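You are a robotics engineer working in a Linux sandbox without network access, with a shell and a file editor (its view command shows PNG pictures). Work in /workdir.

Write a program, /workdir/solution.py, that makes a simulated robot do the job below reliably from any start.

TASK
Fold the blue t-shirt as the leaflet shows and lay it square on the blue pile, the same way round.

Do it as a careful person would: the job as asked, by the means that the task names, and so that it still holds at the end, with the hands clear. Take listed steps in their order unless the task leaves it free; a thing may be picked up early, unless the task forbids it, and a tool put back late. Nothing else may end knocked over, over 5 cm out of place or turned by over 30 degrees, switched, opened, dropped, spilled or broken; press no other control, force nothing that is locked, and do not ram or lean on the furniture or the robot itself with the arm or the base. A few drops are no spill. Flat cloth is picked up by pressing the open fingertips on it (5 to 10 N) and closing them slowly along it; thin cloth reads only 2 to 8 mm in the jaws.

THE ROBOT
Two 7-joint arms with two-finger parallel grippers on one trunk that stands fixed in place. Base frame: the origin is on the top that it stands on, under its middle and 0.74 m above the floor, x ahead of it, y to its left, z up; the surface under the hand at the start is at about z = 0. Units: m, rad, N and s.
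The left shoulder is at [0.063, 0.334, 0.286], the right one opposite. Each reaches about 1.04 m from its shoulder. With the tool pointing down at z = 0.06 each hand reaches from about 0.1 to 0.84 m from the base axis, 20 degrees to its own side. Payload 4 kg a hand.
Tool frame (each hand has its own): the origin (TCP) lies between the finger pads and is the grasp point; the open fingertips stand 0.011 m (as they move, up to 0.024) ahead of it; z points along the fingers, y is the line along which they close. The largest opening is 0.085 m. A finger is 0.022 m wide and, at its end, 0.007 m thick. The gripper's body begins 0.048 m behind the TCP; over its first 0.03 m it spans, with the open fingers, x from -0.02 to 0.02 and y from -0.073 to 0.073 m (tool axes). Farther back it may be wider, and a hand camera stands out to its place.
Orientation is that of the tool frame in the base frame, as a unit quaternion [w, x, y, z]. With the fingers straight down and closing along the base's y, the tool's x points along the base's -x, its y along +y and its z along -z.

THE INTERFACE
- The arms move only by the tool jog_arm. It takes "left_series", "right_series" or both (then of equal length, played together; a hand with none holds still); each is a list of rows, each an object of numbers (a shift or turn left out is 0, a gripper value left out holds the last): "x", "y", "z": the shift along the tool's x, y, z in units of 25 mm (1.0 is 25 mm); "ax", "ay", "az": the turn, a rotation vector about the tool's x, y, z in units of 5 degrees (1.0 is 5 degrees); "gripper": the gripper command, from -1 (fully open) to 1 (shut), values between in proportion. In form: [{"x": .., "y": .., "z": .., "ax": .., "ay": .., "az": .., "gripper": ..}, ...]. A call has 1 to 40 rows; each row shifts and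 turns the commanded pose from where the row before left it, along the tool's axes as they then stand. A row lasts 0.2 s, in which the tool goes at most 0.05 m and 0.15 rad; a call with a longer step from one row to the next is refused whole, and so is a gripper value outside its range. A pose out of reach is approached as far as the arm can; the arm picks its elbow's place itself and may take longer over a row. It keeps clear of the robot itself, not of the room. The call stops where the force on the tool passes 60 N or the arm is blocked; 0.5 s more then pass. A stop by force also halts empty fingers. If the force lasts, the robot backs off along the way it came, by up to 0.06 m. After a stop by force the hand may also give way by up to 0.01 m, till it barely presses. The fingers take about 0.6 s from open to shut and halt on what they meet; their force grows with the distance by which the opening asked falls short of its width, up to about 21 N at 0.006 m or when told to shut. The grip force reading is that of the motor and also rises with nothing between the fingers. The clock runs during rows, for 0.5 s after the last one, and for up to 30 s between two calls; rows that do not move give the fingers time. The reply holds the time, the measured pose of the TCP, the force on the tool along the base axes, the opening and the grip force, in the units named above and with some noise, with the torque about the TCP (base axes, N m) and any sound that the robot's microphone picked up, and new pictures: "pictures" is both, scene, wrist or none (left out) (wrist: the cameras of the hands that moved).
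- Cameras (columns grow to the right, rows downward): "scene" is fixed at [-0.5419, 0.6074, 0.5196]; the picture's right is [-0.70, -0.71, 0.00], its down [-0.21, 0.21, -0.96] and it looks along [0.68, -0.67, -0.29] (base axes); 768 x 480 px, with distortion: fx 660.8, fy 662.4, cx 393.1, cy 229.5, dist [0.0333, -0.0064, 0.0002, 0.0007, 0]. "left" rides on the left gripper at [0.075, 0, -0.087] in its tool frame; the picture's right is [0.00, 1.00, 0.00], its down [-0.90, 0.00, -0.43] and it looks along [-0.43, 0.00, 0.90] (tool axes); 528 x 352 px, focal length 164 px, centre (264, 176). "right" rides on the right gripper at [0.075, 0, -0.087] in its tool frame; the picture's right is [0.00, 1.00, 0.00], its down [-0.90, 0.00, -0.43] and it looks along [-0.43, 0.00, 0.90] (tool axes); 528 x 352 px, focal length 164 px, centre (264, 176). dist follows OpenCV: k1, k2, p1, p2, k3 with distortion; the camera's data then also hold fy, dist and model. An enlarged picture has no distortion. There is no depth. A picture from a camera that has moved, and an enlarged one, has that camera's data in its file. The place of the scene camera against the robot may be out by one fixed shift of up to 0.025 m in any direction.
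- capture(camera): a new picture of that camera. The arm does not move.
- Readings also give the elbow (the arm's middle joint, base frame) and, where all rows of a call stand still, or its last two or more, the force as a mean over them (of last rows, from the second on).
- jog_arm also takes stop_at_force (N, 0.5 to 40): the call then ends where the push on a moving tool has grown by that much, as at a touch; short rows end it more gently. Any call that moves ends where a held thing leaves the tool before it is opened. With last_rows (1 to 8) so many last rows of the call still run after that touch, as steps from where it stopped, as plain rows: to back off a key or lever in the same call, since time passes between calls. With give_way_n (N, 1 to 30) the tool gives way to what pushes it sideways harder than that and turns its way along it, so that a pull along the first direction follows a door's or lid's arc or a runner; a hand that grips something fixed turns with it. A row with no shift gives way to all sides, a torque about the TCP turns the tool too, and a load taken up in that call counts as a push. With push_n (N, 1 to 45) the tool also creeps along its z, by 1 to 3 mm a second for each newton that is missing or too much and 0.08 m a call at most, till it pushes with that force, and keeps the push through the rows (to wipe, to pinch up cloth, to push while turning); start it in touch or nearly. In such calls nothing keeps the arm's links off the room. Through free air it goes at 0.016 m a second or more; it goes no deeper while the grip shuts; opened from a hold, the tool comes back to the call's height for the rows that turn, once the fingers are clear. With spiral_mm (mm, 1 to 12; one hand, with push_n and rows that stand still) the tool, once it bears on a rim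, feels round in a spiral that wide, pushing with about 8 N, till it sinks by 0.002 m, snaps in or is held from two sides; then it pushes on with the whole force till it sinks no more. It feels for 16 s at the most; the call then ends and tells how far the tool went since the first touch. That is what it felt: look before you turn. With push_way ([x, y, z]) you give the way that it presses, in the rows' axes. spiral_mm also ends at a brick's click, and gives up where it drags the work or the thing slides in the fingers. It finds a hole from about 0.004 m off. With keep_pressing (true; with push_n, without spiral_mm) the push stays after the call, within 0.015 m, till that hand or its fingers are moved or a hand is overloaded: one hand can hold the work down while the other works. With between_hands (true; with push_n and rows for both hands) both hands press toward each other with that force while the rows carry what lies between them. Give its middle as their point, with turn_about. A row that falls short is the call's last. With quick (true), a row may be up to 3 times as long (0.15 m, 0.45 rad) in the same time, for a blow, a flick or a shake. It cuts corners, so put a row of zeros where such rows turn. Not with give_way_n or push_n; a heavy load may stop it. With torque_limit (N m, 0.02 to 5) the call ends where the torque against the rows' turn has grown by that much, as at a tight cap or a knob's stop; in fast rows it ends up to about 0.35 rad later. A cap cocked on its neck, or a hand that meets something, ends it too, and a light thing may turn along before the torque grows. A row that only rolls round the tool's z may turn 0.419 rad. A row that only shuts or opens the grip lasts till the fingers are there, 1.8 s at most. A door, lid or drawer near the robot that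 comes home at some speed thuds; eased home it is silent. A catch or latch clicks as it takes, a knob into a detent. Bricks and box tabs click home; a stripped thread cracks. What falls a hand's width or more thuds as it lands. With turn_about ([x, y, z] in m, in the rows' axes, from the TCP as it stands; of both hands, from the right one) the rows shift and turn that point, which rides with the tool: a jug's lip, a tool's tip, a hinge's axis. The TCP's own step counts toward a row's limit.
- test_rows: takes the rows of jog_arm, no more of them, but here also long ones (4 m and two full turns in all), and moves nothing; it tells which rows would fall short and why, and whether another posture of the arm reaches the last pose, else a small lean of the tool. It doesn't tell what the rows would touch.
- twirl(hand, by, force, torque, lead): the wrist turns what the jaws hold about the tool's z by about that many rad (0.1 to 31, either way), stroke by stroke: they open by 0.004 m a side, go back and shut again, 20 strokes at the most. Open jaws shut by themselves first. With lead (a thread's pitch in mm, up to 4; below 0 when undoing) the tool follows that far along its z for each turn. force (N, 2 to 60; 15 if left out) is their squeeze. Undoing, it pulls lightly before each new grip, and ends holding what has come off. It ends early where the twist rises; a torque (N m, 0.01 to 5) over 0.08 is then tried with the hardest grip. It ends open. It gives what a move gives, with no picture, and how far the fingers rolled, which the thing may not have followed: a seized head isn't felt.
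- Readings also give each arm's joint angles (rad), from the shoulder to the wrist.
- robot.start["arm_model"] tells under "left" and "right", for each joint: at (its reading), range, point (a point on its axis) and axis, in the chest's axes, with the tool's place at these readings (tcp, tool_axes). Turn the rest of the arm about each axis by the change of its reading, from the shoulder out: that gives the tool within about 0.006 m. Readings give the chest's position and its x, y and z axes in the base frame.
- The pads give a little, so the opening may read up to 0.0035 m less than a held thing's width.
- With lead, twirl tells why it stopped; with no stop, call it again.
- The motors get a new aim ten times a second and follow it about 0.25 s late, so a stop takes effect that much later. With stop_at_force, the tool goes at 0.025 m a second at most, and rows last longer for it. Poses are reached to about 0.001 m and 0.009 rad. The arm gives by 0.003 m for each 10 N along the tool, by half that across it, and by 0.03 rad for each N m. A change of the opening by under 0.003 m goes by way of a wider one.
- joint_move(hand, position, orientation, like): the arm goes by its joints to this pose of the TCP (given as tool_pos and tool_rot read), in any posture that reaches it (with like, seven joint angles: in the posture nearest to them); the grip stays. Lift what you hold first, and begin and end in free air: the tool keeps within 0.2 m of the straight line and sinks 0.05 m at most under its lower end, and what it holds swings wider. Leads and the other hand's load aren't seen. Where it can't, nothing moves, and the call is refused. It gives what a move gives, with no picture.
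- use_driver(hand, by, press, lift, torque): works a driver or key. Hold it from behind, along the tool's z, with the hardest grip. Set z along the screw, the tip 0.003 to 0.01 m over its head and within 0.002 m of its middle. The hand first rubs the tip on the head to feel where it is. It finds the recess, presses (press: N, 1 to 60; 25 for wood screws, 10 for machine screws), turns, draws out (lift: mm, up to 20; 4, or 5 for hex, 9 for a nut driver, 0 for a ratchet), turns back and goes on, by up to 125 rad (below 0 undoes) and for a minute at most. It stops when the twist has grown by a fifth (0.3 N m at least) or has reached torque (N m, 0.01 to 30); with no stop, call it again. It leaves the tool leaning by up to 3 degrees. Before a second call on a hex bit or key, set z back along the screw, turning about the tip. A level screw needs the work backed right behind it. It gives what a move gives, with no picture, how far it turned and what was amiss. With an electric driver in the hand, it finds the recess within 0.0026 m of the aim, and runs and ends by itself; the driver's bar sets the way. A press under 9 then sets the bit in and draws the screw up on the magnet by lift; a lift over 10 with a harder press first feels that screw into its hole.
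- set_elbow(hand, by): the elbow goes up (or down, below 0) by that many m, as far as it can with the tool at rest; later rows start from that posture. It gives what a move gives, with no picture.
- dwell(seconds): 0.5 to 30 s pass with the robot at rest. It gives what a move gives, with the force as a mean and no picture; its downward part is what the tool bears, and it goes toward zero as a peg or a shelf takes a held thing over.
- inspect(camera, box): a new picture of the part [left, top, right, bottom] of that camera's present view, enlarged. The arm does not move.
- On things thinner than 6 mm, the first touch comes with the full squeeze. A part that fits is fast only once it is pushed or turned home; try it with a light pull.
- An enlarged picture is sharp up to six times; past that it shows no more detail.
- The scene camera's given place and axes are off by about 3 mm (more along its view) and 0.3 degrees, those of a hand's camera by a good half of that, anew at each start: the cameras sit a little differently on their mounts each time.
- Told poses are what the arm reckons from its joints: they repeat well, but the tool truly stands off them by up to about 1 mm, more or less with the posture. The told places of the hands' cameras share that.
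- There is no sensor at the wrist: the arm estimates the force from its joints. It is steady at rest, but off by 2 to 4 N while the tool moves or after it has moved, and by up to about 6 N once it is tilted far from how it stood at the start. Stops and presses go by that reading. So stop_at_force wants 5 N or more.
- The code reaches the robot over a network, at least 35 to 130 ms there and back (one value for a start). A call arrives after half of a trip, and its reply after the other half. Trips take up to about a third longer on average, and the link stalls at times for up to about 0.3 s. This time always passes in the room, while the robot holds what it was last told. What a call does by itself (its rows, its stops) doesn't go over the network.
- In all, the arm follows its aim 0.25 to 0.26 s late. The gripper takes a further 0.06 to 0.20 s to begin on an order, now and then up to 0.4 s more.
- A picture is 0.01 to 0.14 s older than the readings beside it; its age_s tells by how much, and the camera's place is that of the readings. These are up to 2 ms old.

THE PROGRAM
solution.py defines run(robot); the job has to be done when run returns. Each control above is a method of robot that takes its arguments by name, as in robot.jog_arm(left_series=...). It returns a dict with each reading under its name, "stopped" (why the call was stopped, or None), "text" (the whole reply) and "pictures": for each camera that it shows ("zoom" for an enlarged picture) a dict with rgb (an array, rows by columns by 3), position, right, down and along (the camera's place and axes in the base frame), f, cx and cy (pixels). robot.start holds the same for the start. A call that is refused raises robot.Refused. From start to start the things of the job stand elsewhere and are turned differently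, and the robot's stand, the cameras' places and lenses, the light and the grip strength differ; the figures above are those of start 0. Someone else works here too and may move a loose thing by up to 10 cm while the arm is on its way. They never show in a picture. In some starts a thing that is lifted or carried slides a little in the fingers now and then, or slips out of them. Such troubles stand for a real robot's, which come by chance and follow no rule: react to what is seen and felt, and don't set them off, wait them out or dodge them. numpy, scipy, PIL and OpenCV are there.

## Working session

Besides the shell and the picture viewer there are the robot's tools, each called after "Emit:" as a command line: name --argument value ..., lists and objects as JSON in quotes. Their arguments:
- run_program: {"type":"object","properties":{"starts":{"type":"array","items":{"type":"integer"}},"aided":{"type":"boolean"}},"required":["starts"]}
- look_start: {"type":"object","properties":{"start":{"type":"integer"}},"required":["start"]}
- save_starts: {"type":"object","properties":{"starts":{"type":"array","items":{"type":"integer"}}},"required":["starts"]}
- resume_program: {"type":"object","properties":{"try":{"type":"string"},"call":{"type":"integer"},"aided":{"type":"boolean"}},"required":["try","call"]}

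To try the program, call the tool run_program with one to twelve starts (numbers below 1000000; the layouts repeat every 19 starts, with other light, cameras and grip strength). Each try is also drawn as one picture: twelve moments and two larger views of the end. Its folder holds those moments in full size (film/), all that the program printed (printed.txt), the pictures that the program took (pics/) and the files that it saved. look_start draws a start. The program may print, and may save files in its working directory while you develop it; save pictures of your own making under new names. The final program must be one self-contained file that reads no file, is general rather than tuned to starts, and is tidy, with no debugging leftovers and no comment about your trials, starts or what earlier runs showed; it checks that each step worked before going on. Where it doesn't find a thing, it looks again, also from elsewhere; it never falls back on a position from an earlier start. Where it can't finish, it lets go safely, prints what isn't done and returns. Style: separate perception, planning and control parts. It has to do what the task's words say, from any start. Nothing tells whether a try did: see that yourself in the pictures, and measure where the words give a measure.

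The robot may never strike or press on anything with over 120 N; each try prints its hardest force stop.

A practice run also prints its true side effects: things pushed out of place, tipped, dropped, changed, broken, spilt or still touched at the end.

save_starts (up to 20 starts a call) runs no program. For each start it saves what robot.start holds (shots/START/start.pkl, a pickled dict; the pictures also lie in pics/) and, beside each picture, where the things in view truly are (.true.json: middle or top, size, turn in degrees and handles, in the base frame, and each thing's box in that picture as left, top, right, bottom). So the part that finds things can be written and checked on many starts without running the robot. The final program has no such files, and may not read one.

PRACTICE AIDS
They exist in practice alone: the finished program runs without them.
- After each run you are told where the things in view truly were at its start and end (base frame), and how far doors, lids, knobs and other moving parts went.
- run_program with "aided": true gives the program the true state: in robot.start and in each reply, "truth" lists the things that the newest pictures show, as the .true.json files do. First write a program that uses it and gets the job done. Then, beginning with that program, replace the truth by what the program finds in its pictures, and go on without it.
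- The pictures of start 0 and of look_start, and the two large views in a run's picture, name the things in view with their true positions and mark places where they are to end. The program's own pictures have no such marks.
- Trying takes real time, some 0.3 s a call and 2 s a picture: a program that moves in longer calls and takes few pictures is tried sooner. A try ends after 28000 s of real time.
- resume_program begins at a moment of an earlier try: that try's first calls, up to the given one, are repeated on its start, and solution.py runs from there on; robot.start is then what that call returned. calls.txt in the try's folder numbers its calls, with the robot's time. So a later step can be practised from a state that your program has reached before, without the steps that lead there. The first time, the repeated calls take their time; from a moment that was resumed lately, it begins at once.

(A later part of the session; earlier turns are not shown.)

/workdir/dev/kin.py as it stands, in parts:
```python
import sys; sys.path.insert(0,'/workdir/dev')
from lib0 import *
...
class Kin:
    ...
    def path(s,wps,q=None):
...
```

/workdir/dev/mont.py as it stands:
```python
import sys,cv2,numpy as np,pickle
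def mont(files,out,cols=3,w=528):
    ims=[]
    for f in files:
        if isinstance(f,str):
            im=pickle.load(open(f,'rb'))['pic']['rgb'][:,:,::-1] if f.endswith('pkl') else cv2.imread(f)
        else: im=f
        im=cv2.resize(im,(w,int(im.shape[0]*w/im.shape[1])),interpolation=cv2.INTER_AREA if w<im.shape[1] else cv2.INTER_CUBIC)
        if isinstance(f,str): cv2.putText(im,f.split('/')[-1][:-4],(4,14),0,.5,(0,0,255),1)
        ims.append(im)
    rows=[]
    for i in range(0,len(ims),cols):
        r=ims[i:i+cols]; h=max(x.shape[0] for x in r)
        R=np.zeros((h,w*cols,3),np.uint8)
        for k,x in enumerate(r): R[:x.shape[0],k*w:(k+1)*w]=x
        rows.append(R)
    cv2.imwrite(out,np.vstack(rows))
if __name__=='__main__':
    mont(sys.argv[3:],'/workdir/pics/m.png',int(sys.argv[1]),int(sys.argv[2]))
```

```bash
cd /workdir; grep -v '  q ' runs/005_start0/log.txt | cut -c1-210 | tail -22; python3 dev/mont.py 5 400 runs/005_start{0,3,7,11}/{05,08,09,10,13}*.pkl
```

```text
 t=16.4 real=80.0 None ([0.2788, 0.0538, 0.8492], [1.1, 1.0, 0.2], 0.0109, 20.8) ([0.1714, -0.2187, 0.619], [3.1, 1.5, -1.4], 0.0851, 0.0)
snap 3 None right (352, 528, 3) 164.1 real=81.3 [([[0.338, -0.062, 0.688], [0.334, -0.041, 0.665], [0.277, 0.014, 0.741], [0.387, -0.007, 0.815]], [0.314, 0.039, 0.713], 0.11)]
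 t=21.9 real=168.4 None ([0.2788, 0.0537, 0.849], [0.5, 0.8, 0.6], 0.0109, 21.1) ([0.3331, -0.042, 0.681], [2.3, 1.3, -1.0], 0.0048, 20.5)
snap 4 None right (352, 528, 3) 164.1 real=170.9 [([[0.335, -0.044, 0.691], [0.345, -0.03, 0.667], [0.282, 0.016, 0.74], [0.388, -0.006, 0.815]], [0.316, 0.041, 0.713], 0.1)]
 t=26.2 real=248.4 None ([0.1707, 0.1996, 0.6197], [1.5, 1.1, 0.3], 0.0851, 0.1) ([0.2997, -0.0303, 0.8495], [1.6, 0.3, -2.1], 0.0048, 20.8)
snap 5 None left (352, 528, 3) 164.1 real=250.2 [([[0.303, -0.029, 0.859], [0.308, -0.023, 0.831], [0.339, -0.049, 0.573], [0.368, 0.013, 0.568]], [0.253, 0.034, 0.481], 0.1)]
snap 6 None scene (480, 768, 3) 660.8 real=252.4 [([[0.303, -0.029, 0.859], [0.308, -0.023, 0.831], [0.336, -0.047, 0.572], [0.369, 0.016, 0.568]], [0.253, 0.037, 0.481], 0.11)]
snap 7 None right (352, 528, 3) 164.1 real=255.3 [([[0.303, -0.029, 0.859], [0.308, -0.023, 0.831], [0.334, -0.045, 0.572], [0.369, 0.019, 0.568]], [0.254, 0.039, 0.481], 0.1)]
 t=28.6 real=287.0 None ([0.2993, 0.2501, 0.5497], [0.8, -0.3, 0.0], 0.0851, 0.1) ([0.2998, -0.0302, 0.8495], [1.6, 1.0, -1.5], 0.0048, 20.9)
snap 8 None left (352, 528, 3) 164.1 real=289.7 [([[0.303, -0.029, 0.859], [0.308, -0.022, 0.831], [0.342, -0.049, 0.573], [0.374, 0.013, 0.569]], [0.261, 0.035, 0.48], 0.1)]
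 t=30.0 real=309.3 None ([0.4196, 0.1997, 0.5505], [1.9, -0.2, -0.2], 0.0851, 0.0) ([0.3001, -0.0305, 0.8494], [1.7, 1.6, -2.2], 0.0048, 20.8)
snap 9 None left (352, 528, 3) 164.1 real=311.2 [([[0.304, -0.03, 0.859], [0.308, -0.023, 0.831], [0.342, -0.049, 0.573], [0.374, 0.015, 0.569]], [0.26, 0.032, 0.48], 0.1)]
{'name': 'blue t-shirt', 'centre': [0.302, 0.008, 0.683], 'corners': [[0.253, -0.029, 0.681], [0.353, -0.049, 0.585], [0.359, 0.07, 0.567], [0.239, 0.053, 0.479]], 'top_z': 0.88, 'own_corners': [[0.304, -0.03, 
 t=33.0 real=348.2 None ([0.2646, 0.0819, 0.8709], [0.7, 0.6, -0.7], 0.0851, 0.2) ([0.2997, -0.0302, 0.8495], [2.6, 1.8, -2.6], 0.0048, 21.2)
snap 10 None left (352, 528, 3) 164.1 real=350.5 [([[0.303, -0.029, 0.859], [0.308, -0.022, 0.831], [0.343, -0.048, 0.573], [0.373, 0.015, 0.569]], [0.259, 0.032, 0.48], 0.1)]
 t=40.5 real=405.3 None ([0.3033, -0.0265, 0.874], [-3.2, 8.8, 4.8], 0.052, 6.9) ([0.3057, -0.0351, 0.8477], [6.8, -9.3, -6.6], 0.0048, 20.7)
snap 11 None left (352, 528, 3) 164.1 real=407.1 [([[0.31, -0.034, 0.858], [0.314, -0.027, 0.829], [0.339, -0.051, 0.575], [0.378, 0.021, 0.572]], [0.262, 0.016, 0.48], 0.1)]
 t=42.1 real=420.1 stopped in row 6 (left hand): the held thing left the tool; the commanded pose is now the measured one ([0.3027, 0.0381, 0.7794], [0.1, 0.9, 0.9], 0.0, 16.6) ([0.2988, -0.043, 0.7664], [2.5, 
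   | stopped in row 6 (left hand): the held thing left the tool; the commanded pose is now the measured one
snap 12 None left (352, 528, 3) 164.1 real=421.3 [([[0.304, -0.041, 0.775], [0.305, -0.038, 0.746], [0.313, -0.074, 0.481], [0.373, -0.02, 0.473]], [0.259, 0.013, 0.387], 0.1)]
snap 13 None scene (480, 768, 3) 660.8 real=423.1 [([[0.303, -0.041, 0.776], [0.305, -0.038, 0.747], [0.317, -0.071, 0.482], [0.374, -0.016, 0.475]], [0.26, 0.02, 0.388], 0.1)]
snap 14 None right (352, 528, 3) 164.1 real=424.1 [([[0.303, -0.041, 0.776], [0.305, -0.038, 0.747], [0.322, -0.068, 0.481], [0.375, -0.011, 0.475]], [0.262, 0.022, 0.387], 0.1)]
```

View /workdir/pics/m.png

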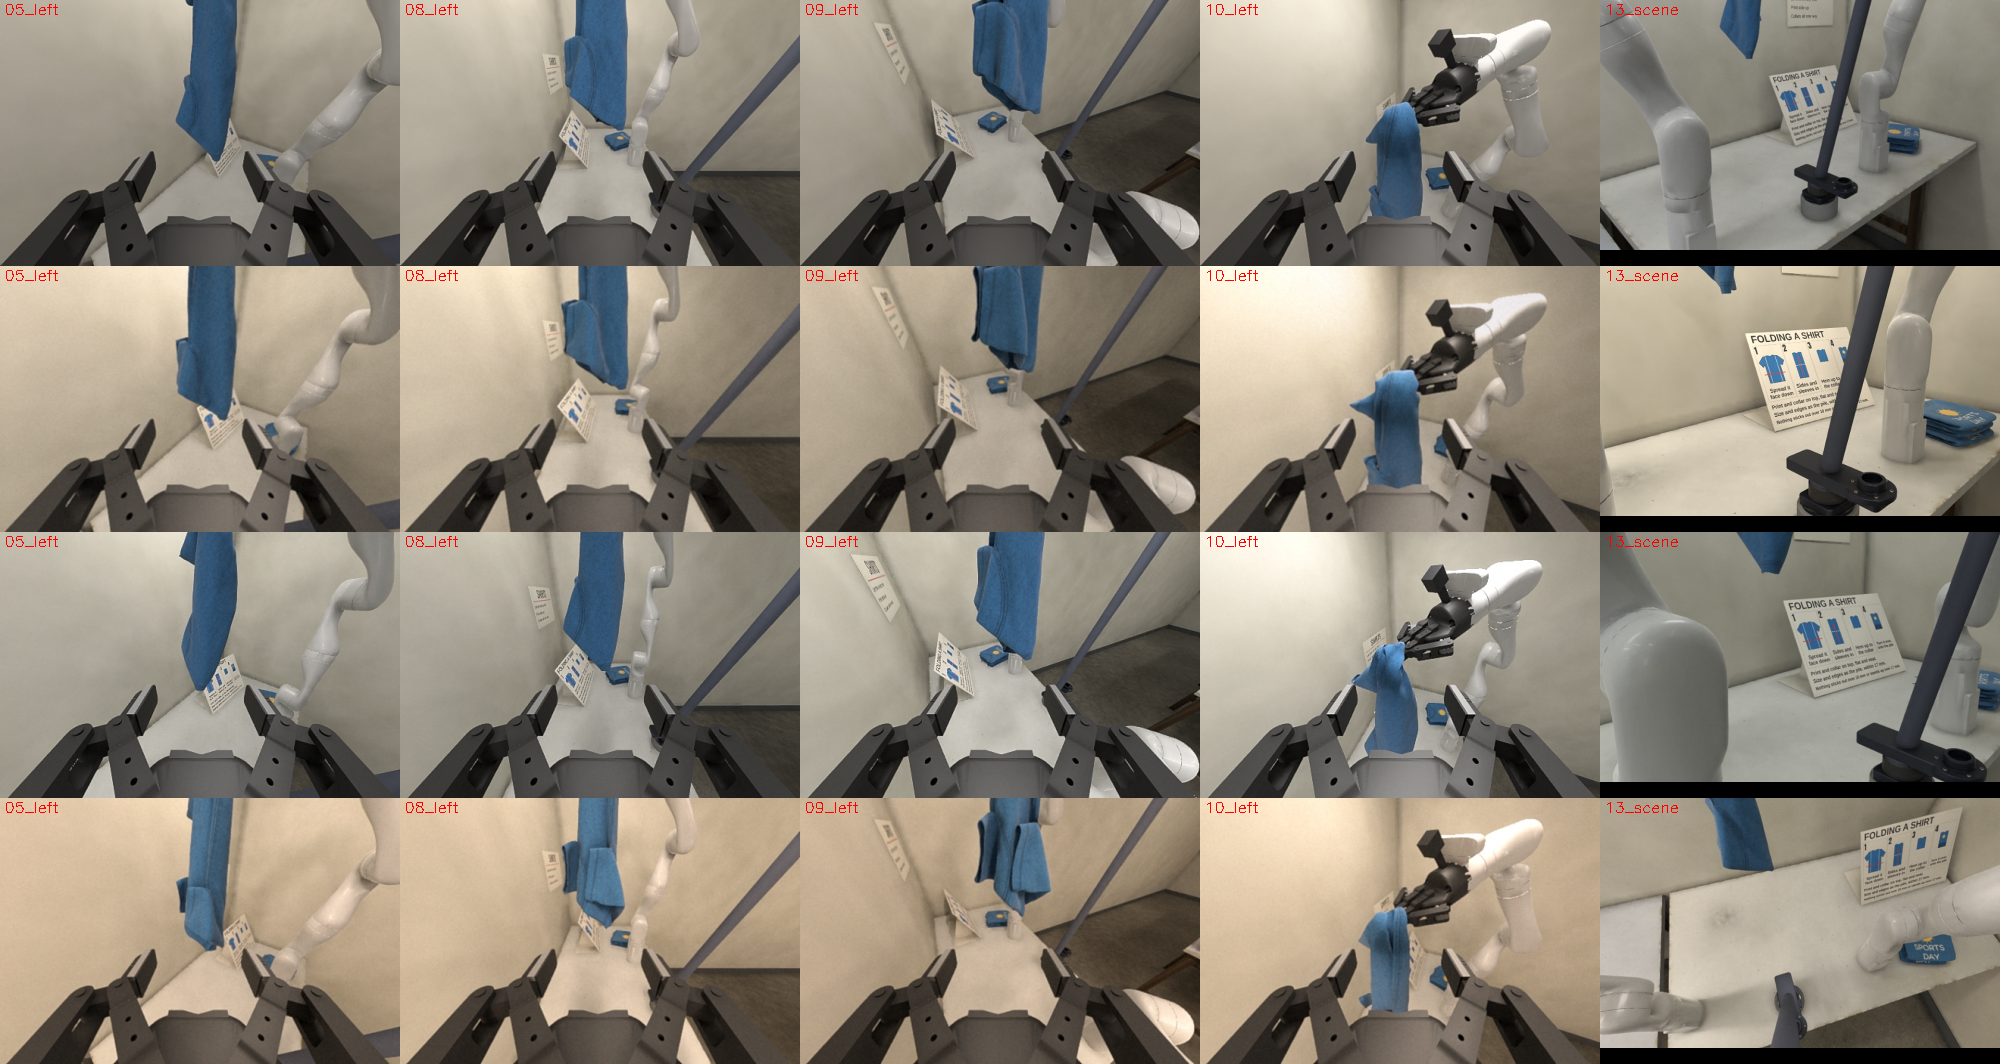

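```bash
cd /workdir; cat > dev/core0.py <<'EOF'
import math, time, pickle, os
import numpy as np, cv2
from scipy import ndimage
from scipy.spatial.transform import Rotation
D=math.radians
UP=np.array([0,0,1.])
HANDS=('left','right')
OTHER={'left':'right','right':'left'}
T0=time.time()
def log(*a):
    with open('log.txt','a') as f: f.write(' '.join(str(np.round(x,4).tolist()) if isinstance(x,(np.ndarray,float)) else str(x) for x in a)+'\n')
def turn(v): return cv2.Rodrigues(np.asarray(v,float))[0]
def turn_of(R): return Rotation.from_matrix(R).as_rotvec()
def unit(v): return np.asarray(v,float)/max(np.linalg.norm(v),1e-9)
def heading(a): return np.array([math.cos(a),math.sin(a)])
def bearing(v): return math.atan2(v[1],v[0])
def wrap(a,period=2*math.pi): return (a+period/2)%period-period/2
def perp(v): return np.array([-v[1],v[0]])
def at(xy,z): return np.array([xy[0],xy[1],z],float)
def tip_ahead(gap):
    s=-.103+gap/.1143
    return .024-.05715*(.9947-math.sqrt(1-s*s))
BASE={'left':np.array([.06,.33]),'right':np.array([.06,-.33])}
def down(yaw): return turn(UP*yaw)@np.diag([1.,-1,-1])
def lean(R,v):
    return turn([v[1],-v[0],0])@R
def reach_ok(h,p,z):
    w=p-.3095*z-at(BASE[h],.2858); d=np.linalg.norm(w)
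    if not .255<d<.715: return False
    q4=math.acos((d*d-.4208**2-.3143**2)/(2*.4208*.3143))
    a=math.atan2(math.hypot(*w[:2]),w[2])-math.asin(.3143*math.sin(q4)/d)+q4
    return at(unit(w[:2])*math.sin(a),math.cos(a))@z>math.cos(1.93)
def easy(h,p,yaw):
    out=unit(p[:2]-BASE[h])
    for t in sorted(range(-40,100,4),key=abs):
        R=lean(down(yaw),out*D(t))
        if reach_ok(h,p,R[:,2]): return R
    return down(yaw)
def project(pic,P):
    d=np.asarray(P,float)-pic['position']
    z=np.maximum(d@pic['along'],1e-4)
    return np.stack([pic['cx']+pic['f']*(d@pic['right'])/z,pic['cy']+pic['f']*(d@pic['down'])/z],-1)
RES=.002; X0,X1,Y0,Y1=-.1,.7,-.5,.5
def warp(pic,z=0.):
    X,Y=np.meshgrid(np.arange(X1,X0,-RES),np.arange(Y1,Y0,-RES),indexing='ij')
    uv=project(pic,np.stack([X,Y,X*0+z],-1)).astype(np.float32)-.5
    return cv2.remap(pic['rgb'],uv[...,0],uv[...,1],cv2.INTER_LINEAR)
def world(px): px=np.asarray(px,float); return np.stack([X1-px[...,1]*RES,Y1-px[...,0]*RES],-1)
def pixel(p): p=np.asarray(p,float); return np.stack([(Y1-p[...,1])/RES,(X1-p[...,0])/RES],-1)
def cloth(rgb):
    r,g,b=np.moveaxis(rgb.astype(np.float32),-1,0)
    return ((b-r)/(b+r+12)>.2)|((r-b)/(b+r+12)>.33)
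def outline(pic,near=(.25,-.05)):
    m=cloth(warp(pic,.003)).astype(np.uint8)
    m=cv2.morphologyEx(m,cv2.MORPH_CLOSE,np.ones((3,3),np.uint8))
    cs=[c for c in cv2.findContours(m,cv2.RETR_EXTERNAL,cv2.CHAIN_APPROX_NONE)[0] if cv2.contourArea(c)*RES**2>.006]
    c=min(cs,key=lambda c:np.linalg.norm(world(c[:,0]).mean(0)-near))
    return world(c[:,0])
class Bot:
    def __init__(s,robot):
        s.r=robot; s.last=robot.start; s.n=0
        if 'left_tool_pos' not in s.last: s.last=robot.dwell(seconds=.5)
        s.cmd={h:s.pose(h) for h in HANDS}
        s.gap={h:s.last[h+'_finger_gap'] for h in HANDS}
    def pose(s,h):
        return np.array(s.last[h+'_tool_pos']),Rotation.from_quat(np.roll(s.last[h+'_tool_rot'],-1)).as_matrix()
    def note(s,rep,tag=''):
        s.last=l=rep
        log(tag,'t=%.1f real=%.0f'%(l['clock'],time.time()-T0),*['%s p%s e%s F%s g%.1f'%(h[0],l[h+'_tool_pos'],np.round((s.pose(h)[0]-s.cmd[h][0])*1000,1).tolist(),l[h+'_wrist_force'],l[h+'_finger_gap']*1000) for h in HANDS])
        for line in rep.get('text','').split('\n'):
            if not line.startswith(('clock','left_','right_','chest','left joints','right joints','head pan')): log('   |',line)
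        return rep
    def move(s,paths,v=0.24,w=0.72,hold=0,tag='',**kw):
        rows={h:[] for h in paths}
        for i in range(len(next(iter(paths.values())))):
            n=1; tg={}
            for h in paths:
                wp=tuple(paths[h][i])+(None,None,None); p0,R0=s.cmd[h]
                p=p0 if wp[0] is None else np.array(wp[0],float); R=R0 if wp[1] is None else wp[1]
                if np.ndim(R)==0: R=easy(h,p,R)
                rv=turn_of(R0.T@R)
                n=max(n,math.ceil(np.linalg.norm(p-p0)/(v*.2)),math.ceil(np.linalg.norm(rv)/(w*.2)),wp[3] or 1)
                tg[h]=(p,R,rv,wp[2])
            for h in paths:
                p,R,rv,g=tg[h]; p0,Rk=s.cmd[h]
                for k in range(n):
                    row=dict(zip(('x','y','z','ax','ay','az'),map(float,(*(Rk.T@(p-p0)/n/.025),*(rv/n/D(5))))))
                    if g is not None: row['gripper']=float(np.clip(1-2*(s.gap[h]+(g-s.gap[h])*(k+1)/n)/.085,-1,1))
                    rows[h].append(row); Rk=Rk@turn(rv/n)
                s.cmd[h]=(p,R)
                if g is not None: s.gap[h]=g
        for h in rows: rows[h]+=[{'x':0.}]*hold
        for i in range(0,len(next(iter(rows.values()))),40):
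            rep=s.note(s.r.jog_arm(**{h+'_series':rows[h][i:i+40] for h in rows},**kw),tag)
            if rep['stopped']: break
        for h in rows:
            if rep['stopped'] or 'push_n' in kw or np.linalg.norm(s.pose(h)[0]-s.cmd[h][0])>.012: s.cmd[h]=s.pose(h)
        return rep
    def snap(s,cam,name='',box=None):
        rep=s.r.capture(camera=cam) if box is None else s.r.inspect(camera=cam,box=box)
        pic=next(iter(rep['pictures'].values()))
        s.n+=1
        s.truth=next((t for t in rep.get('truth') or [] if t['name']=='blue t-shirt'),None)
        pickle.dump(dict(pic=pic,truth=rep.get('truth'),last={k:v for k,v in s.last.items() if k!='pictures'}),open('%02d_%s_%s.pkl'%(s.n,name,cam[0]),'wb'))
        log('snap',s.n,name,cam,s.truth and (s.truth['own_corners'],s.truth['neck'],s.truth['lies_open'],s.truth['top_z']))
        return pic
    def yaw_near(s,h,xy,axis):
        az=bearing(xy-BASE[h]); return az+wrap(axis+math.pi/2-az,math.pi)
    def pinch(s,spots,gap=.035):
        yaw={h:s.yaw_near(h,*spots[h]) for h in spots}
        s.move({h:[(at(spots[h][0],.09),yaw[h],gap),(at(spots[h][0],.04),None,None,2),(at(spots[h][0],tip_ahead(gap)+.002),None)] for h in spots},tag='down')
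        s.move({h:[(None,None,None,2),(None,None,0,4)] for h in spots},push_n=7,tag='pinch')
        return yaw
START=int(os.getcwd().split('start')[-1].split('_')[0]) if 'start' in os.getcwd() else 0
EOF
cat > dev/e2.py <<'EOF'
def tip(c,d,depth=.016):
    s=c@d; k=c[s>s.max()-.006]; p=c[np.argmax(s)]
    near=c[np.linalg.norm(c-p,axis=1)<.035]
    inw=unit(unit(near.mean(0)-p)-.3*d)
    return p+inw*depth,inw
def run(robot):
    b=Bot(robot)
    b.move({'left':[([.35,0,.42],D(-120)),([.26,.0,.46],D(-40))],'right':[([.36,-.5,.42],D(-100)),([.3,-.45,.46],D(0))]})
    c=outline(b.snap('left','heap'),(.2,-.1))
    m=c.mean(0); d=unit(c[np.argmax(np.linalg.norm(c-m,axis=1)+.3*c[:,0])]-m)
    d=heading(bearing(d)+D([0,0,130,230][START%4]))
    p,inw=tip(c,d,.02)
    END={'left':np.array([.29,.19]),'right':np.array([.29,-.24])}
    PARK={'left':([.22,.25,.46],D(-20)),'right':([.3,-.5,.46],D(0))}
    LOOK={'left':([.24,.14,.42],D(-20)),'right':([.26,-.18,.42],D(20))}
    h='left'; yaw=b.pinch({h:(p,bearing(perp(inw)))},.045)
    for it in range(4):
        o=OTHER[h]; az=bearing(END[h]-BASE[h])
        top=at(END[o]*.75+END[h]*.25,.54)
        p0=b.cmd[h][0]
        b.move({h:[(at(p0,.12),None),(top,bearing(top[:2]-BASE[h]))],o:[(b.cmd[o][0]+UP*(.08 if it else 0),None,.085),PARK[o]]},tag='lift')
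        b.snap('scene','hang')
        b.move({h:[(at(END[h]*.85+END[o]*.15,.1),bearing(END[o]-END[h])),(at(END[h],.04),None)],o:[PARK[o],LOOK[o]]},tag='strip')
        c=outline(b.snap(o,'strip'))
        far=c[np.argmax(np.linalg.norm(c-END[h],axis=1))]; L=np.linalg.norm(far-END[h])
        p,inw=tip(c,unit(far-END[h])); log('LENGTH',L)
        b.pinch({o:(p,bearing(perp(inw)))})
        b.snap(o,'pinched')
        if L>.43 or it==2: break
        h=o
    span=np.linalg.norm(b.cmd['left'][0][:2]-b.cmd['right'][0][:2])
    sg={'left':1,'right':-1}; ax=heading(D(100)); fw=-perp(ax)
    def both(x,z): return {k:(at(np.array([.27,-.04])+fw*x+ax*sg[k]*span/2,z),lean(down(bearing(-ax*sg[k])),-ax*sg[k]*D(20))) for k in HANDS}
    seq=[both(.04,.2),both(.06,.38)]
    b.move({k:[w[k] for w in seq] for k in HANDS},tag='lift2',hold=2)
    b.snap('scene','hang2');b.snap('left','hang2')
    seq=[both(-.02,.28),both(.12,.05)]
    b.move({k:[w[k] for w in seq]+[(None,None,.05,2)] for k in HANDS},tag='lay2')
    b.move({k:[(b.cmd[k][0]+UP*.08,None,.085),(([.26,0,.46],D(-10)) if k=='left' else PARK[k])] for k in HANDS})
    b.snap('left','laid',[110,0,418,205])
EOF
cat dev/core0.py dev/e2.py > solution.py
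```

```text
(no output)
```

Emit:
run_program --starts '[0,7,11,19,26,30,49,6,18,37]' --aided true

```text
start 0: the program ran to its end; ended at 76 s after 31 calls; force stops 0; side effects: none; picture: runs/006_start0/film.png
truly, at the start (base frame, m): blue t-shirt middle [0.209, -0.053, 0.026], its own corners (two of the hem, then the upper outer ends) [[0.226, -0.061, 0.001], [0.197, -0.001, 0.001], [0.179, 0.037, 0.005], [0.268, -0.132, 0.001]], the middle of its top edge [0.219, 0.062, 0.001], 24% lying open; leaflet middle [0.479, -0.477, 0.133], turned -89.0 degrees; folded blue t-shirt middle [0.135, -0.567, 0.052], turned -64.0 degrees; folded blue t-shirt middle [0.145, -0.568, 0.031], turned -63.0 degrees; folded blue t-shirt middle [0.138, -0.566, 0.01], turned -66.0 degrees
truly, at the end (base frame, m): blue t-shirt middle [0.309, -0.01, 0.014], its own corners (two of the hem, then the upper outer ends) [[0.261, -0.155, 0.002], [0.413, -0.191, 0.025], [0.156, -0.001, 0.01], [0.286, 0.026, 0.024]], the middle of its top edge [0.317, 0.157, 0.024], 45% lying open; leaflet middle [0.484, -0.477, 0.133], turned -90.0 degrees; folded blue t-shirt middle [0.135, -0.567, 0.052], turned -64.0 degrees

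start 7: the program ran to its end; ended at 69 s after 31 calls; force stops 0; side effects: none; picture: runs/006_start7/film.png
truly, at the start (base frame, m): blue t-shirt middle [0.242, -0.038, 0.026], its own corners (two of the hem, then the upper outer ends) [[0.26, -0.043, 0.001], [0.22, 0.011, 0.001], [0.195, 0.044, 0.005], [0.315, -0.105, 0.001]], the middle of its top edge [0.23, 0.076, 0.001], 24% lying open; leaflet middle [0.466, -0.44, 0.133], turned -97.0 degrees; folded blue t-shirt middle [0.132, -0.539, 0.052], turned -75.0 degrees; folded blue t-shirt middle [0.143, -0.536, 0.031], turned -74.0 degrees; folded blue t-shirt middle [0.136, -0.53, 0.01], turned -76.0 degrees
truly, at the end (base frame, m): blue t-shirt middle [0.326, -0.056, 0.018], its own corners (two of the hem, then the upper outer ends) [[0.35, 0.186, 0.002], [0.209, -0.012, 0.013], [0.369, -0.187, 0.011], [0.333, 0.002, 0.001]], the middle of its top edge [0.352, -0.203, 0.002], 30% lying open; leaflet middle [0.487, -0.441, 0.133], turned -102.0 degrees; folded blue t-shirt middle [0.132, -0.539, 0.052], turned -75.0 degrees

start 11: the program ran to its end; ended at 84 s after 31 calls; force stops 0; side effects: none; picture: runs/006_start11/film.png
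truly, at the start (base frame, m): blue t-shirt middle [0.193, -0.165, 0.026], its own corners (two of the hem, then the upper outer ends) [[0.21, -0.173, 0.001], [0.183, -0.112, 0.001], [0.165, -0.074, 0.005], [0.251, -0.245, 0.001]], the middle of its top edge [0.206, -0.05, 0.001], 24% lying open; leaflet middle [0.387, -0.605, 0.133], turned -89.0 degrees; folded blue t-shirt middle [0.086, -0.551, 0.052], turned -109.0 degrees; folded blue t-shirt middle [0.094, -0.558, 0.031], turned -108.0 degrees; folded blue t-shirt middle [0.089, -0.549, 0.01], turned -110.0 degrees
truly, at the end (base frame, m): blue t-shirt middle [0.336, -0.037, 0.017], its own corners (two of the hem, then the upper outer ends) [[0.341, 0.148, 0.022], [0.342, 0.076, 0.003], [0.442, -0.149, 0.003], [0.329, -0.006, 0.001]], the middle of its top edge [0.36, -0.161, 0.003], 38% lying open; leaflet middle [0.387, -0.605, 0.133], turned -89.0 degrees

start 19: the program ran to its end; ended at 72 s after 31 calls; force stops 0; side effects: none; picture: runs/006_start19/film.png
truly, at the start (base frame, m): blue t-shirt middle [0.209, -0.053, 0.026], its own corners (two of the hem, then the upper outer ends) [[0.226, -0.061, 0.001], [0.197, -0.001, 0.001], [0.179, 0.037, 0.005], [0.268, -0.132, 0.001]], the middle of its top edge [0.219, 0.062, 0.001], 24% lying open; leaflet middle [0.479, -0.477, 0.133], turned -89.0 degrees; folded blue t-shirt middle [0.135, -0.567, 0.052], turned -64.0 degrees; folded blue t-shirt middle [0.145, -0.568, 0.031], turned -63.0 degrees; folded blue t-shirt middle [0.138, -0.566, 0.01], turned -66.0 degrees
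truly, at the end (base frame, m): blue t-shirt middle [0.326, -0.058, 0.014], its own corners (two of the hem, then the upper outer ends) [[0.341, 0.163, 0.004], [0.249, 0.011, 0.001], [0.389, -0.171, 0.002], [0.25, -0.048, 0.001]], the middle of its top edge [0.357, -0.19, 0.01], 39% lying open; leaflet middle [0.479, -0.477, 0.133], turned -89.0 degrees; folded blue t-shirt middle [0.135, -0.567, 0.052], turned -64.0 degrees

start 26: the program ran to its end; ended at 61 s after 31 calls; force stops 0; side effects: none; picture: runs/006_start26/film.png
truly, at the start (base frame, m): blue t-shirt middle [0.242, -0.038, 0.026], its own corners (two of the hem, then the upper outer ends) [[0.26, -0.043, 0.001], [0.22, 0.011, 0.001], [0.195, 0.044, 0.005], [0.315, -0.105, 0.001]], the middle of its top edge [0.23, 0.076, 0.001], 24% lying open; leaflet middle [0.466, -0.44, 0.133], turned -97.0 degrees; folded blue t-shirt middle [0.132, -0.539, 0.052], turned -75.0 degrees
truly, at the end (base frame, m): blue t-shirt middle [0.312, -0.02, 0.018], its own corners (two of the hem, then the upper outer ends) [[0.349, -0.134, 0.002], [0.273, 0.141, 0.012], [0.366, 0.135, 0.013], [0.417, -0.183, 0.016]], the middle of its top edge [0.277, -0.025, 0.01], 32% lying open; leaflet middle [0.466, -0.44, 0.133], turned -97.0 degrees; folded blue t-shirt middle [0.132, -0.539, 0.052], turned -75.0 degrees

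start 30: the program ran to its end; ended at 66 s after 31 calls; force stops 0; side effects: none; picture: runs/006_start30/film.png
truly, at the start (base frame, m): blue t-shirt middle [0.193, -0.165, 0.026], its own corners (two of the hem, then the upper outer ends) [[0.21, -0.173, 0.001], [0.183, -0.112, 0.001], [0.165, -0.074, 0.005], [0.251, -0.245, 0.001]], the middle of its top edge [0.206, -0.05, 0.001], 24% lying open; leaflet middle [0.387, -0.605, 0.133], turned -89.0 degrees
truly, at the end (base frame, m): blue t-shirt middle [0.317, -0.002, 0.016], its own corners (two of the hem, then the upper outer ends) [[0.406, -0.179, 0.025], [0.228, -0.149, 0.01], [0.24, 0.108, 0.001], [0.264, 0.005, 0.001]], the middle of its top edge [0.349, 0.116, 0.027], 40% lying open; leaflet middle [0.387, -0.605, 0.133], turned -89.0 degrees

start 49: the program ran to its end; ended at 68 s after 31 calls; force stops 0; side effects: none; picture: runs/006_start49/film.png
truly, at the start (base frame, m): blue t-shirt middle [0.193, -0.165, 0.026], its own corners (two of the hem, then the upper outer ends) [[0.21, -0.173, 0.001], [0.183, -0.112, 0.001], [0.165, -0.074, 0.005], [0.251, -0.245, 0.001]], the middle of its top edge [0.206, -0.05, 0.001], 24% lying open; leaflet middle [0.387, -0.605, 0.133], turned -89.0 degrees; folded blue t-shirt middle [0.086, -0.551, 0.052], turned -109.0 degrees; folded blue t-shirt middle [0.094, -0.558, 0.031], turned -108.0 degrees; folded blue t-shirt middle [0.089, -0.549, 0.01], turned -110.0 degrees
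truly, at the end (base frame, m): blue t-shirt middle [0.281, 0.01, 0.017], its own corners (two of the hem, then the upper outer ends) [[0.22, -0.038, 0.013], [0.409, -0.105, 0.002], [0.269, -0.139, 0.001], [0.35, 0.152, 0.001]], the middle of its top edge [0.258, 0.102, 0.002], 36% lying open; leaflet middle [0.387, -0.605, 0.133], turned -89.0 degrees

start 6: the program ran to its end; ended at 69 s after 31 calls; force stops 0; side effects: none; picture: runs/006_start6/film.png
truly, at the start (base frame, m): blue t-shirt middle [0.198, -0.113, 0.026], its own corners (two of the hem, then the upper outer ends) [[0.216, -0.109, 0.001], [0.158, -0.077, 0.001], [0.12, -0.058, 0.005], [0.292, -0.142, 0.001]], the middle of its top edge [0.138, -0.014, 0.001], 24% lying open; folded blue t-shirt middle [0.418, -0.469, 0.052], turned -18.0 degrees; folded blue t-shirt middle [0.426, -0.464, 0.031], turned -17.0 degrees; folded blue t-shirt middle [0.419, -0.468, 0.01], turned -19.0 degrees; leaflet middle [0.717, -0.339, 0.133], turned -43.0 degrees
truly, at the end (base frame, m): blue t-shirt middle [0.313, 0.016, 0.021], its own corners (two of the hem, then the upper outer ends) [[0.379, -0.177, 0.002], [0.211, -0.114, 0.002], [0.334, 0.08, 0.001], [0.258, -0.023, 0.001]], the middle of its top edge [0.322, 0.077, 0.045], 31% lying open; folded blue t-shirt middle [0.426, -0.464, 0.031], turned -17.0 degrees; folded blue t-shirt middle [0.418, -0.469, 0.052], turned -18.0 degrees; folded blue t-shirt middle [0.419, -0.468, 0.01], turned -19.0 degrees; leaflet middle [0.717, -0.339, 0.133], turned -43.0 degrees

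start 18: the program did not end by itself; ended at 27 s after 12 calls; force stops 0; side effects: the physics blew up; shirt is still touched; pressed on table with the arm or base; pressed on side table with the arm or base; pressed on wallx+ with the arm or base; pressed on fitting bench with the arm or base; picture: runs/006_start18/film.png
truly, at the start (base frame, m): blue t-shirt middle [0.223, -0.147, 0.026], its own corners (two of the hem, then the upper outer ends) [[0.242, -0.143, 0.001], [0.182, -0.113, 0.001], [0.144, -0.095, 0.005], [0.319, -0.173, 0.001]], the middle of its top edge [0.161, -0.051, 0.001], 24% lying open; folded blue t-shirt middle [0.464, -0.579, 0.052], turned -46.0 degrees; folded blue t-shirt middle [0.473, -0.572, 0.031], turned -45.0 degrees; folded blue t-shirt middle [0.466, -0.575, 0.01], turned -47.0 degrees; leaflet middle [0.682, -0.337, 0.133], turned -39.0 degrees

start 37: the program ran to its end; ended at 69 s after 31 calls; force stops 0; side effects: none; picture: runs/006_start37/film.png
truly, at the start (base frame, m): blue t-shirt middle [0.223, -0.147, 0.026], its own corners (two of the hem, then the upper outer ends) [[0.242, -0.143, 0.001], [0.182, -0.113, 0.001], [0.144, -0.095, 0.005], [0.319, -0.173, 0.001]], the middle of its top edge [0.161, -0.051, 0.001], 24% lying open; folded blue t-shirt middle [0.464, -0.579, 0.052], turned -46.0 degrees; folded blue t-shirt middle [0.473, -0.572, 0.031], turned -45.0 degrees; folded blue t-shirt middle [0.466, -0.575, 0.01], turned -47.0 degrees; leaflet middle [0.682, -0.337, 0.133], turned -39.0 degrees
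truly, at the end (base frame, m): blue t-shirt middle [0.302, -0.01, 0.015], its own corners (two of the hem, then the upper outer ends) [[0.273, -0.04, 0.006], [0.385, -0.224, 0.002], [0.344, -0.125, 0.001], [0.351, 0.207, 0.001]], the middle of its top edge [0.236, 0.08, 0.007], 40% lying open; folded blue t-shirt middle [0.464, -0.579, 0.052], turned -46.0 degrees
```

```bash
cd /workdir; cut -c1-230 runs/006_start18/log.txt | tail -8; cat runs/006_start18/calls.txt|tail -3; grep -v snap runs/006_start0/log.txt | cut -c1-200; grep LENGTH runs/006*/log.txt | cut -d_ -f2 | tr '\n' ' '; grep '|' runs/006*/log.txt | cut -c1-200|head
cat > dev/tv.py <<'EOF'
import sys; sys.path.insert(0,'/workdir/dev')
from core0 import *
from mont import mont
ims=[]
for f in sys.argv[3:]:
    d=pickle.load(open(f,'rb')); im=warp(d['pic'],.003)[:,:,::-1].copy()
    for t in d['truth'] or []:
        if t['name']=='blue t-shirt':
            for p,c in zip(t['own_corners']+[t['neck']],[(0,0,255)]*2+[(0,255,0)]*2+[(255,0,255)]): cv2.circle(im,tuple(int(x) for x in pixel(p[:2])),3,c,1)
    im=im[70:340,100:420].copy(); cv2.putText(im,f.split('start')[-1][:-4],(3,12),0,.4,(0,0,255),1); ims.append(im)
mont(ims,'/workdir/pics/m.png',int(sys.argv[1]),int(sys.argv[2]))
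EOF
python3 dev/tv.py 8 250 $(ls runs/006_start{0,7,11,19,26,30,49,6,37}/*_{strip,laid}*.pkl)
```

```text
strip t=19.6 real=208 l p[0.2897, 0.1897, 0.0382] e[-0.3, -0.3, -1.8] F[-0.5, -1.0, 1.0] g4.1 r p[0.2608, -0.1807, 0.421] e[0.8, -0.7, 1.0] F[0.5, -1.9, -2.0] g85.2
snap 3 strip right ([[0.346, -0.091, 0.002], [0.322, -0.041, 0.001], [0.261, 0.076, 0.001], [0.343, 0.0, 0.006]], [0.278, 0.186, 0.001], 0.27, 0.068)
LENGTH 0.3158
down t=22.4 real=265 l p[0.2897, 0.1897, 0.0382] e[-0.3, -0.3, -1.8] F[-0.4, -0.5, 1.2] g4.1 r p[0.2606, -0.1089, 0.0275] e[0.9, -0.5, 2.4] F[-1.3, 0.2, 5.3] g34.8
pinch t=25.2 real=323 l p[0.2897, 0.1897, 0.0382] e[-0.3, -0.3, -1.8] F[-0.4, -0.3, 0.7] g4.1 r p[0.2608, -0.1084, 0.0294] e[1.1, 0.0, 4.3] F[0.4, -0.6, 8.0] g6.0
snap 4 pinched right ([[0.345, -0.091, 0.002], [0.32, -0.042, 0.001], [0.261, 0.076, 0.001], [0.343, -0.001, 0.006]], [0.278, 0.186, 0.001], 0.26, 0.055)
lift t=27.2 real=392 l p[-1.9676, -0.9087, 0.6591] e[-2187.6, -1158.7, 199.1] F[-42338.5, 39828.9, 105193.4] g68.3 r p[-2.1438, -0.5434, 0.5231] e[-2433.8, -625.9, -16.9] F[-819.9, 1128.5, -837.0] g49.6
   | stopped in row 1: the simulation cannot go on; the commanded pose is now the measured one
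10 25.2 s jog_arm
11 25.2 s capture
12 27.2 s jog_arm
 t=5.2 real=8 l p[0.26, 0.0008, 0.4609] e[0.0, 0.8, 0.9] F[0.7, -1.1, 0.0] g85.1 r p[0.2997, -0.4496, 0.4595] e[-0.3, 0.4, -0.5] F[2.2, 0.0, 0.0] g85.1
down t=8.2 real=27 l p[0.2767, -0.1426, 0.0246] e[0.1, 0.6, 0.8] F[-0.6, 0.2, 1.0] g45.1 r p[0.3, -0.4497, 0.4593] e[0.0, 0.3, -0.7] F[1.3, 1.2, 0.0] g85.1
pinch t=15.9 real=160 l p[0.2766, -0.1441, 0.0258] e[-0.0, -0.9, 2.0] F[-1.2, -0.3, 6.9] g6.7 r p[0.3, -0.4497, 0.4593] e[0.0, 0.3, -0.7] F[1.5, 1.3, -0.3] g85.1
lift t=18.7 real=236 l p[0.289, -0.1308, 0.5361] e[-1.0, 1.7, -3.9] F[-0.8, 0.5, -0.2] g6.7 r p[0.2995, -0.5004, 0.4599] e[-0.5, -0.4, -0.1] F[1.7, 1.3, 1.4] g85.1
strip t=23.7 real=361 l p[0.2905, 0.1911, 0.0365] e[0.5, 1.1, -3.5] F[0.4, -0.5, 1.0] g6.7 r p[0.2603, -0.1812, 0.4193] e[0.3, -1.2, -0.7] F[2.3, 2.7, -1.7] g85.1
LENGTH 0.2797
down t=26.5 real=407 l p[0.2905, 0.1911, 0.0365] e[0.5, 1.1, -3.5] F[0.2, -0.8, 0.8] g6.7 r p[0.2148, -0.0643, 0.0258] e[0.1, -1.6, 0.7] F[-0.1, 0.9, 5.0] g35.5
pinch t=33.6 real=532 l p[0.2905, 0.1911, 0.0365] e[0.5, 1.1, -3.5] F[0.6, -0.5, 0.2] g6.7 r p[0.2151, -0.064, 0.0268] e[0.4, -1.3, 1.7] F[-0.1, 3.2, 6.9] g8.8
lift t=37.4 real=581 l p[0.2205, 0.2513, 0.4563] e[0.5, 1.3, -3.7] F[-0.5, -1.2, -1.1] g85.1 r p[0.2906, 0.083, 0.5373] e[0.6, 0.5, -2.7] F[1.5, 0.7, -1.2] g2.4
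strip t=41.1 real=630 l p[0.2396, 0.1407, 0.4161] e[-0.4, 0.7, -3.9] F[-0.6, 0.6, 0.3] g85.1 r p[0.2887, -0.2402, 0.0377] e[-1.3, -0.2, -2.3] F[2.1, 2.9, -0.1] g2.4
LENGTH 0.3984
down t=44.7 real=663 l p[0.328, 0.1427, 0.0248] e[1.0, 1.1, -0.3] F[0.2, 0.0, 10.5] g35.5 r p[0.2888, -0.2401, 0.038] e[-1.2, -0.1, -2.0] F[1.4, 3.2, 0.1] g2.4
pinch t=52.0 real=762 l p[0.3281, 0.1417, 0.0268] e[1.1, 0.1, 1.7] F[0.5, 0.3, 6.0] g8.0 r p[0.2888, -0.2401, 0.038] e[-1.2, -0.1, -2.0] F[1.8, 3.2, 0.1] g2.4
lift t=55.4 real=807 l p[0.2899, -0.1344, 0.5359] e[-0.1, -1.9, -4.1] F[-0.1, -1.5, -0.5] g4.0 r p[0.2986, -0.4995, 0.4582] e[-1.4, 0.5, -1.8] F[0.7, 1.9, 1.1] g85.1
strip t=59.8 real=871 l p[0.2889, 0.1908, 0.0376] e[-1.1, 0.8, -2.4] F[-1.1, -1.7, -0.6] g3.5 r p[0.2592, -0.1789, 0.4178] e[-0.8, 1.1, -2.2] F[0.7, 2.7, 0.1] g85.1
LENGTH 0.3699
down t=63.0 real=904 l p[0.289, 0.1905, 0.0375] e[-1.0, 0.5, -2.5] F[-0.5, -1.6, -1.0] g3.5 r p[0.3553, -0.1588, 0.0248] e[-0.5, -0.8, -0.3] F[2.0, 0.8, 8.3] g35.2
pinch t=66.0 real=938 l p[0.289, 0.1905, 0.0374] e[-1.0, 0.5, -2.6] F[-0.7, -1.8, -0.6] g3.5 r p[0.3545, -0.1586, 0.0258] e[-1.3, -0.6, 0.7] F[1.9, 2.7, 6.3] g4.0
lift2 t=68.6 real=961 l p[0.2979, 0.1446, 0.3769] e[-0.4, -0.4, -3.1] F[-0.4, -0.3, 0.4] g3.5 r p[0.3609, -0.2027, 0.3782] e[1.0, 1.4, -1.8] F[1.0, 1.8, -1.2] g4.0
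lay2 t=71.9 real=987 l p[0.3561, 0.1562, 0.0475] e[-1.3, 0.8, -2.5] F[0.6, -0.9, -0.8] g50.4 r p[0.4189, -0.194, 0.0484] e[-0.1, -0.3, -1.6] F[1.9, 3.3, 0.3] g49.9
 t=75.9 real=997 l p[0.2588, -0.001, 0.4576] e[-1.2, -1.0, -2.4] F[-0.9, -0.2, 0.6] g85.1 r p[0.3008, -0.4983, 0.4606] e[0.8, 1.7, 0.6] F[1.4, 1.8, 0.7] g85.1
start0/log.txt:LENGTH 0.2797 start0/log.txt:LENGTH 0.3984 start0/log.txt:LENGTH 0.3699 start11/log.txt:LENGTH 0.3102 start11/log.txt:LENGTH 0.3201 start11/log.txt:LENGTH 0.3493 start18/log.txt:LENGTH 0.3158 start19/log.txt:LENGTH 0.3154 start19/log.txt:LENGTH 0.3803 start19/log.txt:LENGTH 0.3541 start26/log.txt:LENGTH 0.3254 start26/log.txt:LENGTH 0.3102 start26/log.txt:LENGTH 0.3481 start30/log.txt:LENGTH 0.3182 start30/log.txt:LENGTH 0.328 start30/log.txt:LENGTH 0.3485 start37/log.txt:LENGTH 0.2897 start37/log.txt:LENGTH 0.3591 start37/log.txt:LENGTH 0.3722 start49/log.txt:LENGTH 0.2667 start49/log.txt:LENGTH 0.3525 start49/log.txt:LENGTH 0.3866 start6/log.txt:LENGTH 0.3141 start6/log.txt:LENGTH 0.3714 start6/log.txt:LENGTH 0.261 start7/log.txt:LENGTH 0.3154 start7/log.txt:LENGTH 0.368 start7/log.txt:LENGTH 0.4014 runs/006_start18/log.txt:   | stopped in row 1: the simulation cannot go on; the commanded pose is now the measured one
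runs/006_start26/log.txt:   | right hand out of reach, approached as far as the arm can: row 6 (row 6: joint 6, 7 at its end (1 is at the shoulder); short by 0.01 m and 0.07 rad)
runs/006_start26/log.txt:   | right hand out of reach, approached as far as the arm can: row 3 (row 3: joint 6, 7 at its end (1 is at the shoulder); short by 0.009 m and 0.14 rad)
runs/006_start26/log.txt:   | right hand out of reach, approached as far as the arm can: row 1 (row 1: joint 6, 7 at its end (1 is at the shoulder); short by 0.009 m and 0.14 rad)
runs/006_start26/log.txt:   | right hand out of reach, approached as far as the arm can: row 9 (row 9: joint 1 at its end (1 is at the shoulder); short by 0.012 m and 0.0 rad)
runs/006_start37/log.txt:   | the left upper arm leant on something, up to 54 N
runs/006_start37/log.txt:   | hardest press of base, trunk or arm so far: 37 N
runs/006_start37/log.txt:   | stops so far: 1
runs/006_start37/log.txt:   | stopped in row 9 (left hand): the arm was blocked (upper arm on something outside); the commanded pose is now the measured one
runs/006_start37/log.txt:   | the left upper arm leant on something, up to 25 N
```

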